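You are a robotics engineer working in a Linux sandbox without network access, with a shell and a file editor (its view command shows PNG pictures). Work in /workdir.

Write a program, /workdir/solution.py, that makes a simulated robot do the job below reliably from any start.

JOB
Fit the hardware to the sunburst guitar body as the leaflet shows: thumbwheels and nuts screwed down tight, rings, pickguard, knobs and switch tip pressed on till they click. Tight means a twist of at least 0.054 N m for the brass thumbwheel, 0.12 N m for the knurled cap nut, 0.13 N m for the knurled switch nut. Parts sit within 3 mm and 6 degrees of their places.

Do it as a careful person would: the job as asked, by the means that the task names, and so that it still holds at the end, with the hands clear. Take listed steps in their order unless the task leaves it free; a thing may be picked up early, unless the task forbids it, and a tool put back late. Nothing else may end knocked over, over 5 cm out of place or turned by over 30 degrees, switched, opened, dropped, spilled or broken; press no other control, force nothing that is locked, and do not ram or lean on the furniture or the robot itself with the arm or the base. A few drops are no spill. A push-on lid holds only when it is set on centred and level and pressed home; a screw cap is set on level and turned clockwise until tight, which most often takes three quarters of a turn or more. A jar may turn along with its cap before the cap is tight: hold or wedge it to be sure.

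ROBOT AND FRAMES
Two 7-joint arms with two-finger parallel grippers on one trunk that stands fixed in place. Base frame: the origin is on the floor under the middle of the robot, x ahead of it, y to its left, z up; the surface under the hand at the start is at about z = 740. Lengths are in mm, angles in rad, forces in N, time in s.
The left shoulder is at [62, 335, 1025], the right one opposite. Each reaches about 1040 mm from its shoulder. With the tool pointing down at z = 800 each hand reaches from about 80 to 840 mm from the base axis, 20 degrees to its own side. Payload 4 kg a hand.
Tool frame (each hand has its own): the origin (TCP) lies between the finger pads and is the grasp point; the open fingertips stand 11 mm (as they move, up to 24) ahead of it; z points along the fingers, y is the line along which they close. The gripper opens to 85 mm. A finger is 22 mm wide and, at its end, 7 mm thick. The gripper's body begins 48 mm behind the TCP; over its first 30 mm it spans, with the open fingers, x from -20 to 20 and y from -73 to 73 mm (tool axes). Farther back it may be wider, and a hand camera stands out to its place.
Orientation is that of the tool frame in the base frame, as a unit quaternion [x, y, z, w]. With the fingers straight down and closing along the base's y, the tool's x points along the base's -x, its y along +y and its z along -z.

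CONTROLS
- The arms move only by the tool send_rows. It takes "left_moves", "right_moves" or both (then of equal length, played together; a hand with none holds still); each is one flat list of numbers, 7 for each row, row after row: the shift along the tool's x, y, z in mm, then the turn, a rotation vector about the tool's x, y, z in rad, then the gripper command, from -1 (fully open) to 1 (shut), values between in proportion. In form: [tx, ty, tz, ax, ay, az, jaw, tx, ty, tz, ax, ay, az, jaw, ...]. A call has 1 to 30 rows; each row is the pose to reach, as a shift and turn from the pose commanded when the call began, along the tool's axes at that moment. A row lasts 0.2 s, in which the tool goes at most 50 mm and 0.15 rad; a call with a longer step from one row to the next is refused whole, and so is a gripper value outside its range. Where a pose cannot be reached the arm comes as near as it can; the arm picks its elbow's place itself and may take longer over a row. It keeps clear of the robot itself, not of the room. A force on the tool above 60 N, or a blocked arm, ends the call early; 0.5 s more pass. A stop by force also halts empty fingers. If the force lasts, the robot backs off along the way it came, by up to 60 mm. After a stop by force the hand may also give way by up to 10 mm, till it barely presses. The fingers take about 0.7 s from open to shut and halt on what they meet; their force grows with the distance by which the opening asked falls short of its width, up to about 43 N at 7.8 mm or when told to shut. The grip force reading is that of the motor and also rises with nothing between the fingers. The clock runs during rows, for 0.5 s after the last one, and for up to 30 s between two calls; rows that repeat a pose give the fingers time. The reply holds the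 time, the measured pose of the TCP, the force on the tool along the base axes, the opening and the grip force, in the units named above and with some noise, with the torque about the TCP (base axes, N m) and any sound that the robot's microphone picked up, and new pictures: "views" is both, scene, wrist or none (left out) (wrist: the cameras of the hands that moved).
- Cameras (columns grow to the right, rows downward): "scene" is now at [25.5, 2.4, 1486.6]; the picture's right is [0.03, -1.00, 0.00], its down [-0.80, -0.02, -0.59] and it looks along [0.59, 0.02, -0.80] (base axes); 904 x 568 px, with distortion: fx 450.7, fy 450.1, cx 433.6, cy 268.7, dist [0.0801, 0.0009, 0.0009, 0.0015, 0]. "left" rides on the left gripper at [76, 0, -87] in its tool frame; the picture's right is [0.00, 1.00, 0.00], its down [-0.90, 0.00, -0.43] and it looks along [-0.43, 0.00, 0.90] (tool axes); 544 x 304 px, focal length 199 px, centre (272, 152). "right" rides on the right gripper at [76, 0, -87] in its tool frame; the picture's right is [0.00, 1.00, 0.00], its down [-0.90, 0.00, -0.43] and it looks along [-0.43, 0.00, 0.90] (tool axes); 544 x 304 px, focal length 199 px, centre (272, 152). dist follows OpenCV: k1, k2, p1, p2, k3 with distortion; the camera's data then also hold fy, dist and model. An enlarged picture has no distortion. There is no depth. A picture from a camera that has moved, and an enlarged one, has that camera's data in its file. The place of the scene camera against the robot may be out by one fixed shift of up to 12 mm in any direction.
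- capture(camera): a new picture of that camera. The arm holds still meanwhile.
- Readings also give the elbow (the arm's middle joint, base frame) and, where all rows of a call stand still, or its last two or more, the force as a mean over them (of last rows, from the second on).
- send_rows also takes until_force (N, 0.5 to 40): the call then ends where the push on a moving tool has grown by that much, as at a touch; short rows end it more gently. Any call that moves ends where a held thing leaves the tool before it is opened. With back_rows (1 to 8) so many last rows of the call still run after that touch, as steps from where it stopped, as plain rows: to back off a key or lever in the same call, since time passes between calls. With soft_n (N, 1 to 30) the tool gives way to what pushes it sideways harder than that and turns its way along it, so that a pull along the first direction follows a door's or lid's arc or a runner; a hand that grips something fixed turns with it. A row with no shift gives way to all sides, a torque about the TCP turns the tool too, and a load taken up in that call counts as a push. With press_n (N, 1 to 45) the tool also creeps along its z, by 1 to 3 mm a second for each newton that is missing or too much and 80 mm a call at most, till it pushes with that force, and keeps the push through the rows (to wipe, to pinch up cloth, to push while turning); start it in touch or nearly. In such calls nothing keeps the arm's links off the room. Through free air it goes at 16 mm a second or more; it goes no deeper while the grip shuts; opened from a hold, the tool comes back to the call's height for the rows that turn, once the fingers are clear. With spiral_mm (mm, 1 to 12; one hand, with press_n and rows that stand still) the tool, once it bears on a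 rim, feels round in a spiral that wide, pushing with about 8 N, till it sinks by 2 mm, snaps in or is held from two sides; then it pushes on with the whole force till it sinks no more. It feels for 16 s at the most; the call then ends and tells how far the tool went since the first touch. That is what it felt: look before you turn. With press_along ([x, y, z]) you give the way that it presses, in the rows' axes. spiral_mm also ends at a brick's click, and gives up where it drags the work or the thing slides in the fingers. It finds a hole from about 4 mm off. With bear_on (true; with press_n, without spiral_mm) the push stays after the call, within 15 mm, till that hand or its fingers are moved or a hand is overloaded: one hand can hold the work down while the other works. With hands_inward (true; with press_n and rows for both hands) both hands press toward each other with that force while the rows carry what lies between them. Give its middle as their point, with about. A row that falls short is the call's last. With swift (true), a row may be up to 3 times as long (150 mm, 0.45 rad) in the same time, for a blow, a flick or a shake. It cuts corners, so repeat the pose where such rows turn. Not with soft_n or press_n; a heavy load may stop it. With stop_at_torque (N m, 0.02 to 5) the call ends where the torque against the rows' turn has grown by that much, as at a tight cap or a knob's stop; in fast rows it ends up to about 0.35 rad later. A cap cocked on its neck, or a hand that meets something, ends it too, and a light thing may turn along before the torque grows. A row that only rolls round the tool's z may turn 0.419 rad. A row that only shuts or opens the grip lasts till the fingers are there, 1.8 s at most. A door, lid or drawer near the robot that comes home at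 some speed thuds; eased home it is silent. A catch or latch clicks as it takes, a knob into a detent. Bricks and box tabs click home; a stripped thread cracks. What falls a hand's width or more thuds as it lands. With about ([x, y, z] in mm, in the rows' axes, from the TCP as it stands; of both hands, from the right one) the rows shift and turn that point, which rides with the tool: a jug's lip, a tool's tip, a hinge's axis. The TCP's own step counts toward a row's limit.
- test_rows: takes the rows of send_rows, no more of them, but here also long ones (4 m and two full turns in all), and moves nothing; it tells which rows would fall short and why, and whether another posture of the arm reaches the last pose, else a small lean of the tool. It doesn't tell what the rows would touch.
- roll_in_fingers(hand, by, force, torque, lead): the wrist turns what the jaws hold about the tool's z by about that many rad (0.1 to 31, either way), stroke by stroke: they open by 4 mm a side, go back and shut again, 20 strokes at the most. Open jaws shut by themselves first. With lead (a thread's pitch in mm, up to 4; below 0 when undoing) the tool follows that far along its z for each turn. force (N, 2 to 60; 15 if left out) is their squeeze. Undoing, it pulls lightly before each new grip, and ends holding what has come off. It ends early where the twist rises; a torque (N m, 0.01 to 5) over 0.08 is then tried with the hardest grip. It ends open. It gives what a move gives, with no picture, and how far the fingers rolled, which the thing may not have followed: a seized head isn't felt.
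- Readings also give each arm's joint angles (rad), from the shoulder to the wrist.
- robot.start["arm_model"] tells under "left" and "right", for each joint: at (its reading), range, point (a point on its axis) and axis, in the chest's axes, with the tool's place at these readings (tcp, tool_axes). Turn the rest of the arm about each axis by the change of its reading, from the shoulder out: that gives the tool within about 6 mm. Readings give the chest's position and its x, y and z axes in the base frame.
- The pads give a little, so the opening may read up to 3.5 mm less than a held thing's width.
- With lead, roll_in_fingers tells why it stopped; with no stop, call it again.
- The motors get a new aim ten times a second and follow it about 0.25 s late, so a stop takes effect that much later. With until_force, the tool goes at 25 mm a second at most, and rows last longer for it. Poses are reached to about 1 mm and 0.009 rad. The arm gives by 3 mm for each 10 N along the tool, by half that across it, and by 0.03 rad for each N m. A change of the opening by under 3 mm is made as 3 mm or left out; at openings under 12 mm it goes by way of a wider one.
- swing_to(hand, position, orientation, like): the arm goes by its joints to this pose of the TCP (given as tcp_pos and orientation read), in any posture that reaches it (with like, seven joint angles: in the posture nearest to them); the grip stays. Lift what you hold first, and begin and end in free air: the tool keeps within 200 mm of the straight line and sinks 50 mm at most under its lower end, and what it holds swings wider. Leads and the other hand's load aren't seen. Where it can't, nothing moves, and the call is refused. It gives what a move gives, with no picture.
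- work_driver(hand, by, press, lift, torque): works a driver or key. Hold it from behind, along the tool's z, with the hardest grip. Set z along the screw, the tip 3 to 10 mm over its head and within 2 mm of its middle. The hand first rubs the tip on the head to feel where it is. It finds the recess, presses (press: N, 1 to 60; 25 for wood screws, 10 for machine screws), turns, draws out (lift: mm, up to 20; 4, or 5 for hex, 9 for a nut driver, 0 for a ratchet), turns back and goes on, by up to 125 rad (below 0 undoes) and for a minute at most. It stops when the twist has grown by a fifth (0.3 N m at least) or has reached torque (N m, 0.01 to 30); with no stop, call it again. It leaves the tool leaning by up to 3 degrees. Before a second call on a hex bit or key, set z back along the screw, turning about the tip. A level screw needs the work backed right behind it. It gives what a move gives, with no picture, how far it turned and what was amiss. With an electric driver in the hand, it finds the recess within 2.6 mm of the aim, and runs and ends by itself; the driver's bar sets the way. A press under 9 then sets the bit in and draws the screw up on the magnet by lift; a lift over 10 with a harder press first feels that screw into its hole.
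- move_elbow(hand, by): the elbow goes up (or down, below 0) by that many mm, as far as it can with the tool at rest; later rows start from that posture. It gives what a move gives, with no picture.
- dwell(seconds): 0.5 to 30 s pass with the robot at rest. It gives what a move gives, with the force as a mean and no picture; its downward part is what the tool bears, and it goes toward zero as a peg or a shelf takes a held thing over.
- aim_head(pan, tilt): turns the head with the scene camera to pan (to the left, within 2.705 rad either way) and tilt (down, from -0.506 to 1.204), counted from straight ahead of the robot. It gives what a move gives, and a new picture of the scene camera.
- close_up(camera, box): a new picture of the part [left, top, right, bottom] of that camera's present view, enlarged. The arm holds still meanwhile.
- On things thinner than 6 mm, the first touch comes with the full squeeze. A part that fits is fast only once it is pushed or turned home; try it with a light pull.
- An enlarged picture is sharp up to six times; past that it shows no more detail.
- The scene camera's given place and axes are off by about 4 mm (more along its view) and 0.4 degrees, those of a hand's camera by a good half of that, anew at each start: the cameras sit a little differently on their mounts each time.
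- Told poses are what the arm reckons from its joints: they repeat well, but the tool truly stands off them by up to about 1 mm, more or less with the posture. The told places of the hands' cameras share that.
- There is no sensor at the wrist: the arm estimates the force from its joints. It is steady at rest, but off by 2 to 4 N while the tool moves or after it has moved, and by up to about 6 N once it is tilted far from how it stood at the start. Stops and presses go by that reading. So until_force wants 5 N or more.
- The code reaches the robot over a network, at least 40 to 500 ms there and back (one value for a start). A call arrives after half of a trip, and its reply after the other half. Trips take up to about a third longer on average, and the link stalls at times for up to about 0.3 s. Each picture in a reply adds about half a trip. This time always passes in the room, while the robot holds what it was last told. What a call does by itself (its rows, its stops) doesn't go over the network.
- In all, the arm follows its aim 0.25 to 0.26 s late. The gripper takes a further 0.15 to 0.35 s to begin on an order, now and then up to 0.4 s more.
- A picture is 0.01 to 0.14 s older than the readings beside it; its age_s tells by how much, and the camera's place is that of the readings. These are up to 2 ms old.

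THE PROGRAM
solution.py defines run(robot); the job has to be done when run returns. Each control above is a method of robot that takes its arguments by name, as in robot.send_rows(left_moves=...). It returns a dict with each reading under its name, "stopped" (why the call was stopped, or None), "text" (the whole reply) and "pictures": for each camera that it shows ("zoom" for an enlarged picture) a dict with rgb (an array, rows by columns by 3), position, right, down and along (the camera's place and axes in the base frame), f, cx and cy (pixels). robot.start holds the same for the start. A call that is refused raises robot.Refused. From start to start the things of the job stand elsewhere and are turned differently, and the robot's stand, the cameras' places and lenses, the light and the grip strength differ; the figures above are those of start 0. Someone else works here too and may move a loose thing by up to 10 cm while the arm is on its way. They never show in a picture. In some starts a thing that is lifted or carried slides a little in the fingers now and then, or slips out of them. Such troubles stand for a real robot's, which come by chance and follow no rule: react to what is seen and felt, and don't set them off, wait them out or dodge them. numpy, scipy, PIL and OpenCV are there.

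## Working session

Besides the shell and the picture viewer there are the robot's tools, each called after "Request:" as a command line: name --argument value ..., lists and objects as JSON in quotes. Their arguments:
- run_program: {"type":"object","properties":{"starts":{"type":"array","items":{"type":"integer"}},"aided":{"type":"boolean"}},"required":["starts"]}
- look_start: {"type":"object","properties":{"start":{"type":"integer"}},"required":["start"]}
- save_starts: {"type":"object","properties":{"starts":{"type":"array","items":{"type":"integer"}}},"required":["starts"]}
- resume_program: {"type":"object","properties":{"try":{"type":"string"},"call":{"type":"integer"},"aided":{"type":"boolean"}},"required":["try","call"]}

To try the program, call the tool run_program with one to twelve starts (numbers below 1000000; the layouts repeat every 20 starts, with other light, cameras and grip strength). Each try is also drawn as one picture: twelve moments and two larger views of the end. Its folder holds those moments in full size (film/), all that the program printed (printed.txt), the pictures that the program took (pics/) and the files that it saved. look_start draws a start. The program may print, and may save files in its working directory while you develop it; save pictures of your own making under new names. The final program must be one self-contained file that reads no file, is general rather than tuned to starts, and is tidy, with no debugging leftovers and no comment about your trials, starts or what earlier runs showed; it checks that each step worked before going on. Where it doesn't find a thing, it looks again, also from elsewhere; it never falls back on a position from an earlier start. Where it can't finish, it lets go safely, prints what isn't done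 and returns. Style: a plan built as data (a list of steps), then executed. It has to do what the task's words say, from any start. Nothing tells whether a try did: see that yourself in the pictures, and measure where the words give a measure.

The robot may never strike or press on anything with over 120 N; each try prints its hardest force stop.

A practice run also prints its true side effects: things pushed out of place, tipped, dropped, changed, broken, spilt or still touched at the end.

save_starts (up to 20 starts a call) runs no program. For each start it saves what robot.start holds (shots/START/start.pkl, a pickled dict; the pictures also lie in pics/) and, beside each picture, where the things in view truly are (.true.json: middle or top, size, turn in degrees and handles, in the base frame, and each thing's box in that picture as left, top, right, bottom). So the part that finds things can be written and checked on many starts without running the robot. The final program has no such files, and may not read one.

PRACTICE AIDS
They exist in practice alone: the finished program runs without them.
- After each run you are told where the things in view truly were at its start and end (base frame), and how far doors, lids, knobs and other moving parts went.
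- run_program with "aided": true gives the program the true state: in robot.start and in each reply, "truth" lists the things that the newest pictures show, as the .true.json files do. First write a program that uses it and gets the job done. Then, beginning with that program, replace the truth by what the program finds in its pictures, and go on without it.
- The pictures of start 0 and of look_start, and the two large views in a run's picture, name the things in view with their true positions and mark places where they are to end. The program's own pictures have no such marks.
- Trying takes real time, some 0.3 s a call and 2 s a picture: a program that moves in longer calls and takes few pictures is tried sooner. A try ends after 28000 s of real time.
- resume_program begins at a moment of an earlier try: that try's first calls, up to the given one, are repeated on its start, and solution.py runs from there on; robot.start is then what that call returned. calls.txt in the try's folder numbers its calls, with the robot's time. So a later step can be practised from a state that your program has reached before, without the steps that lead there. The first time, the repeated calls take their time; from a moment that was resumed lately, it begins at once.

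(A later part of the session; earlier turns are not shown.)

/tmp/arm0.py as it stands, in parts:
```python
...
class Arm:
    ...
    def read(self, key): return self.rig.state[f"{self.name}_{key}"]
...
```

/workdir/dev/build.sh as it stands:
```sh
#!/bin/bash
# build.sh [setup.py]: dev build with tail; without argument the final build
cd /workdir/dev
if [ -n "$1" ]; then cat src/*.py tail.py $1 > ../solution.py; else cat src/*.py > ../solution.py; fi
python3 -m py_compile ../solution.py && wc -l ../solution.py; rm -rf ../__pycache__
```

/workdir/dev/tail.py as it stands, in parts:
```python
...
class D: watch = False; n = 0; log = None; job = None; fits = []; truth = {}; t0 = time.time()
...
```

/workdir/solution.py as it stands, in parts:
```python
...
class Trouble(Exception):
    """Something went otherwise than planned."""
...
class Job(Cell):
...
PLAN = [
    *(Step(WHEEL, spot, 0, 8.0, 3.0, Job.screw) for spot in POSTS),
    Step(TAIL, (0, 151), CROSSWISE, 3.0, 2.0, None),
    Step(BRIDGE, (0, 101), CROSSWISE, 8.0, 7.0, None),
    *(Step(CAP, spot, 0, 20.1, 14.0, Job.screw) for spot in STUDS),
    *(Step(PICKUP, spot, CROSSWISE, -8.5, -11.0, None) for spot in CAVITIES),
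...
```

View /workdir/dev/v.png

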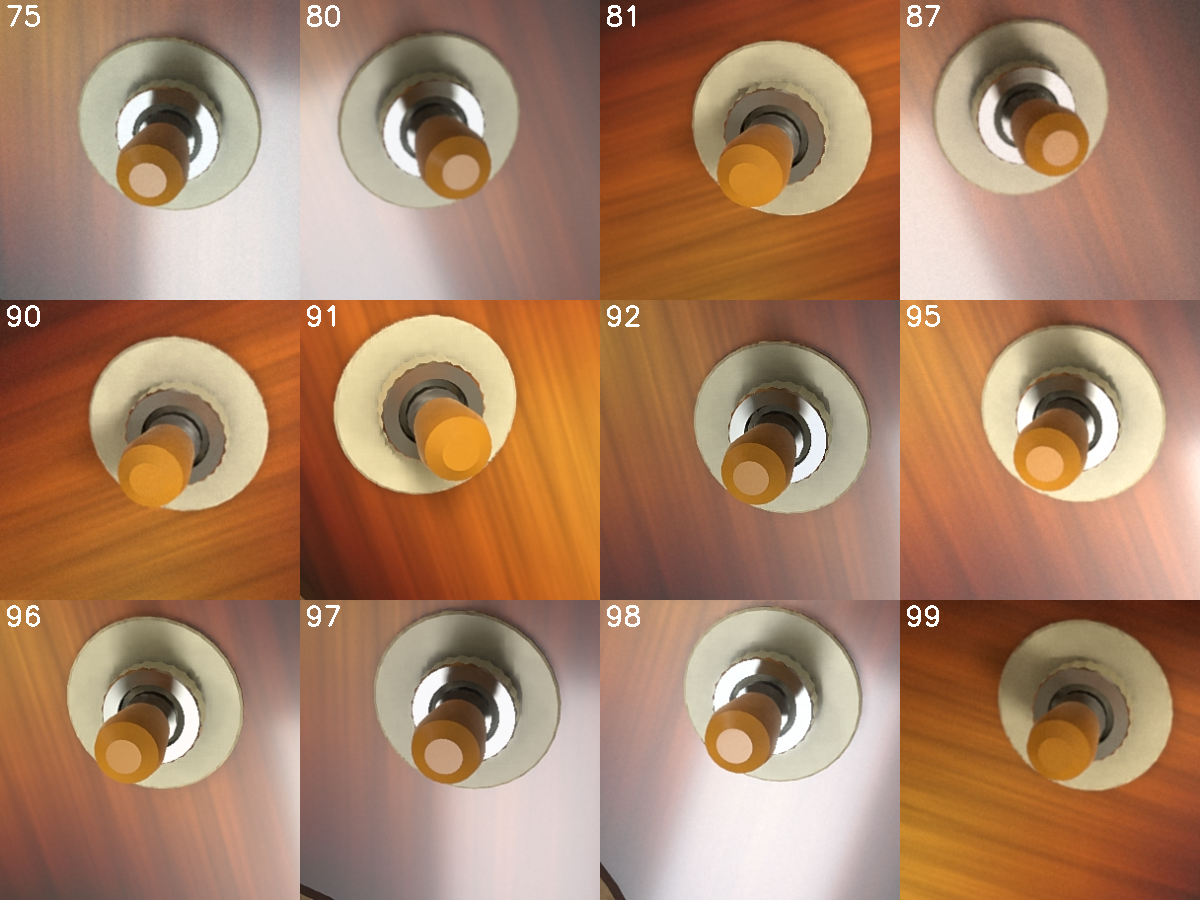

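```bash
cd /workdir/dev; cp ../solution.py final_035.py; cat s_watch.py; cat > s_w2.py <<'E'
def DEV_SETUP(robot):
    D.watch = True; first = [0, 1, 4, 5, 14, 15]
    PLAN[:] = [PLAN[i] for i in first] + [s for i, s in enumerate(PLAN) if i not in first]
    go = Job.carry_out
    def limited(self, step):
        if len(self.fitted) >= len(first): raise Trouble('dev limit')
        go(self, step)
    Job.carry_out = limited
E
./build.sh s_w2.py
```

```text
def DEV_SETUP(robot): D.watch = True
1817 ../solution.py
```

Request:
run_program --starts '[87,95]' --aided true

```text
start 87: the program ran to its end; ended at 1150 s after 453 calls; force stops 0; side effects: none; picture: runs/036_start87/film.png
truly, at the start (base frame, mm): chrome pickup middle [491.0, 478.0, 760.0], turned 46.0 degrees; chrome pickup middle [543.0, 302.0, 760.0], turned -23.0 degrees; saddle bridge middle [697.0, -384.0, 755.0], turned 5.0 degrees; tailpiece bar middle [883.0, -218.0, 746.0], turned -89.0 degrees; switch washer middle [660.0, -275.0, 756.0], turned -90.0 degrees; pickup ring middle [663.0, 461.0, 752.0], turned 37.0 degrees; pickup ring middle [647.0, 337.0, 752.0], turned -92.0 degrees; black pickguard middle [759.0, 375.0, 757.0], turned -92.0 degrees; brass thumbwheel middle [600.0, -320.0, 757.0], turned -90.0 degrees; knurled cap nut middle [486.0, -385.0, 746.0], turned -117.0 degrees; brass thumbwheel middle [600.0, -265.0, 757.0], turned -90.0 degrees; knurled cap nut middle [918.0, -297.0, 746.0], turned 4.0 degrees; gold volume knob middle [470.0, -333.0, 748.0], turned 160.0 degrees; gold volume knob middle [632.0, -433.0, 748.0], turned -162.0 degrees; black tone knob middle [503.0, -482.0, 748.0], turned 76.0 degrees; knurled switch nut middle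 [660.0, -330.0, 758.0], turned -90.0 degrees
truly, at the end (base frame, mm): chrome pickup middle [491.0, 478.0, 760.0], turned 46.0 degrees; chrome pickup middle [543.0, 302.0, 760.0], turned -23.0 degrees; saddle bridge middle [697.0, -384.0, 755.0], turned 5.0 degrees; tailpiece bar middle [883.0, -218.0, 746.0], turned -89.0 degrees; switch washer middle [738.0, -115.0, 786.0], turned -75.0 degrees; pickup ring middle [663.0, 461.0, 752.0], turned 37.0 degrees; pickup ring middle [647.0, 337.0, 752.0], turned -92.0 degrees; black pickguard middle [759.0, 375.0, 757.0], turned -92.0 degrees; brass thumbwheel middle [688.0, 100.0, 790.0], turned -171.0 degrees; knurled cap nut middle [610.0, 150.0, 805.0], turned 35.0 degrees; brass thumbwheel middle [614.0, 100.0, 790.0], turned -37.0 degrees; knurled cap nut middle [692.0, 150.0, 805.0], turned 23.0 degrees; gold volume knob middle [470.0, -333.0, 748.0], turned 160.0 degrees; gold volume knob middle [632.0, -433.0, 748.0], turned -162.0 degrees; black tone knob middle [503.0, -482.0, 748.0], turned 76.0 degrees; knurled switch nut middle [737.0, -116.0, 790.0], turned -87.0 degrees
cap nut: the cap nut slipped from the fingers
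Stopped: dev limit. Not fitted: tailpiece, bridge, pickup, pickup, pickup ring, pickup ring, pickguard, black knob, gold knob, gold knob, switch tip.

start 95: the program ran to its end; ended at 1154 s after 421 calls; force stops 0; side effects: none; picture: runs/036_start95/film.png
truly, at the start (base frame, mm): chrome pickup middle [631.0, 213.0, 760.0], turned 180.0 degrees; chrome pickup middle [601.0, 351.0, 756.0], turned -164.0 degrees; saddle bridge middle [832.0, -403.0, 747.0], turned -5.0 degrees; tailpiece bar middle [655.0, -605.0, 746.0], turned -131.0 degrees; switch washer middle [660.0, -425.0, 756.0], turned -90.0 degrees; pickup ring middle [694.0, 365.0, 744.0], turned -103.0 degrees; pickup ring middle [861.0, 166.0, 748.0], turned 37.0 degrees; black pickguard middle [776.0, 222.0, 757.0], turned -90.0 degrees; brass thumbwheel middle [600.0, -470.0, 757.0], turned -90.0 degrees; knurled cap nut middle [758.0, -531.0, 754.0], turned 18.0 degrees; brass thumbwheel middle [600.0, -415.0, 757.0], turned -90.0 degrees; knurled cap nut middle [492.0, -643.0, 746.0], turned -35.0 degrees; gold volume knob middle [564.0, -611.0, 748.0], turned -68.0 degrees; gold volume knob middle [550.0, -566.0, 753.0], turned -179.0 degrees; black tone knob middle [480.0, -407.0, 748.0], turned 79.0 degrees; knurled switch nut middle [660.0, -480.0, 758.0], turned -90.0 degrees
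truly, at the end (base frame, mm): chrome pickup middle [631.0, 213.0, 760.0], turned 180.0 degrees; chrome pickup middle [601.0, 351.0, 756.0], turned -164.0 degrees; saddle bridge middle [832.0, -403.0, 747.0], turned -5.0 degrees; tailpiece bar middle [655.0, -605.0, 746.0], turned -131.0 degrees; switch washer middle [739.0, -266.0, 786.0], turned -79.0 degrees; pickup ring middle [694.0, 365.0, 744.0], turned -103.0 degrees; pickup ring middle [861.0, 166.0, 748.0], turned 37.0 degrees; black pickguard middle [776.0, 222.0, 757.0], turned -90.0 degrees; brass thumbwheel middle [687.0, -50.0, 790.0], turned -34.0 degrees; knurled cap nut middle [609.0, -1.0, 805.0], turned 113.0 degrees; brass thumbwheel middle [613.0, -51.0, 790.0], turned -28.0 degrees; knurled cap nut middle [691.0, 0.0, 805.0], turned 24.0 degrees; gold volume knob middle [564.0, -611.0, 748.0], turned -68.0 degrees; gold volume knob middle [550.0, -566.0, 753.0], turned -178.0 degrees; black tone knob middle [480.0, -407.0, 748.0], turned 79.0 degrees; knurled switch nut middle [738.0, -266.0, 790.0], turned -94.0 degrees
Stopped: dev limit. Not fitted: tailpiece, bridge, pickup, pickup, pickup ring, pickup ring, pickguard, black knob, gold knob, gold knob, switch tip.
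```

```bash
cd /workdir/dev; cp final_035.py ../solution.py; for s in 87 95; do echo == $s; awk '/STEP/{print ""; printf "%s %s %s %s: ",$4,$5,$6,$7} /stroke/{n=split($0,a,"[(]\\["); if(n>1){split(a[2],b,"[], )]+"); printf "%s/%s ",b[3],b[4]} else printf "? "} /stop_/{printf " TWIST %s", substr($0,index($0,"[\x27"),9)} /TROUBLE/{printf " !!"}' ../runs/036_start$s/log.txt; echo; done
```

```text
== 87

thumbwheel (-37, 101) real: 794.0/70.0 794.0/177.0 793.0/-66.0 793.0/41.0 792.0/159.0 792.0/-94.0 791.0/24.0 790.0/130.0 790.0/-37.0 790.0/-37.0 790.0/-37.0  TWIST ['stop 2 
thumbwheel (37, 101) real: 794.0/-77.0 794.0/30.0 793.0/145.0 793.0/-108.0 792.0/10.0 792.0/117.0 791.0/-124.0 790.0/-17.0 790.0/-175.0 790.0/-175.0 790.0/-175.0  TWIST ['stop 2 
cap nut (-41, 151):  !!810.0/147.0 810.0/-106.0 809.0/13.0 808.0/120.0 808.0/-122.0 807.0/-16.0 806.0/103.0 805.0/-150.0 805.0/35.0 805.0/35.0 805.0/35.0  TWIST ['stop 4 
cap nut (41, 151): 810.0/131.0 810.0/-120.0 809.0/-13.0 808.0/106.0 807.0/-147.0 807.0/-30.0 806.0/76.0 805.0/-165.0 805.0/24.0 805.0/24.0 805.0/24.0  TWIST ['stop 7 
switch washer (85.8, -115): 
switch nut (85.8, -115): 795.0/36.0 795.0/145.0 794.0/-106.0 793.0/1.0 792.0/113.0 792.0/-140.0 791.0/-33.0 790.0/77.0 790.0/-84.0 790.0/-85.0 790.0/-86.0 790.0/-87.0  TWIST ['stop 3  !!
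== 95

thumbwheel (-37, 101) real: 794.0/77.0 794.0/-167.0 793.0/-61.0 793.0/58.0 792.0/165.0 792.0/-75.0 791.0/33.0 790.0/149.0 790.0/-30.0 790.0/-30.0 790.0/-30.0  TWIST ['stop 8 
thumbwheel (37, 101) real: 794.0/64.0 794.0/173.0 793.0/-79.0 793.0/28.0 792.0/146.0 792.0/-106.0 791.0/10.0 790.0/117.0 790.0/-35.0 790.0/-35.0 790.0/-35.0  TWIST ['stop 9 
cap nut (-41, 151): 810.0/-135.0 810.0/-27.0 809.0/81.0 808.0/-162.0 807.0/-56.0 807.0/63.0 806.0/169.0 805.0/-73.0 805.0/113.0 805.0/113.0 805.0/113.0  TWIST ['stop 6 
cap nut (41, 151): 810.0/132.0 810.0/-120.0 809.0/-13.0 808.0/104.0 807.0/-149.0 807.0/-31.0 806.0/77.0 805.0/-166.0 805.0/24.0 805.0/24.0 805.0/24.0  TWIST ['stop 7 
switch washer (85.8, -115): 
switch nut (85.8, -115): 795.0/34.0 795.0/141.0 794.0/-108.0 793.0/0.0 792.0/107.0 792.0/-143.0 791.0/-36.0 790.0/73.0 790.0/-90.0 790.0/-91.0 790.0/-92.0 790.0/-93.0  TWIST ['stop 3  !!
```

```bash
cd /workdir; cmp solution.py runs/035_start87/solution.py && echo same; wc -l solution.py; python3 -c "import ast;ast.parse(open('solution.py').read());print('parses')"; grep -nE "open\(|pickle|np\.load|imread|imwrite|truth" solution.py | head
```

```text
same
1728 solution.py
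parses
```

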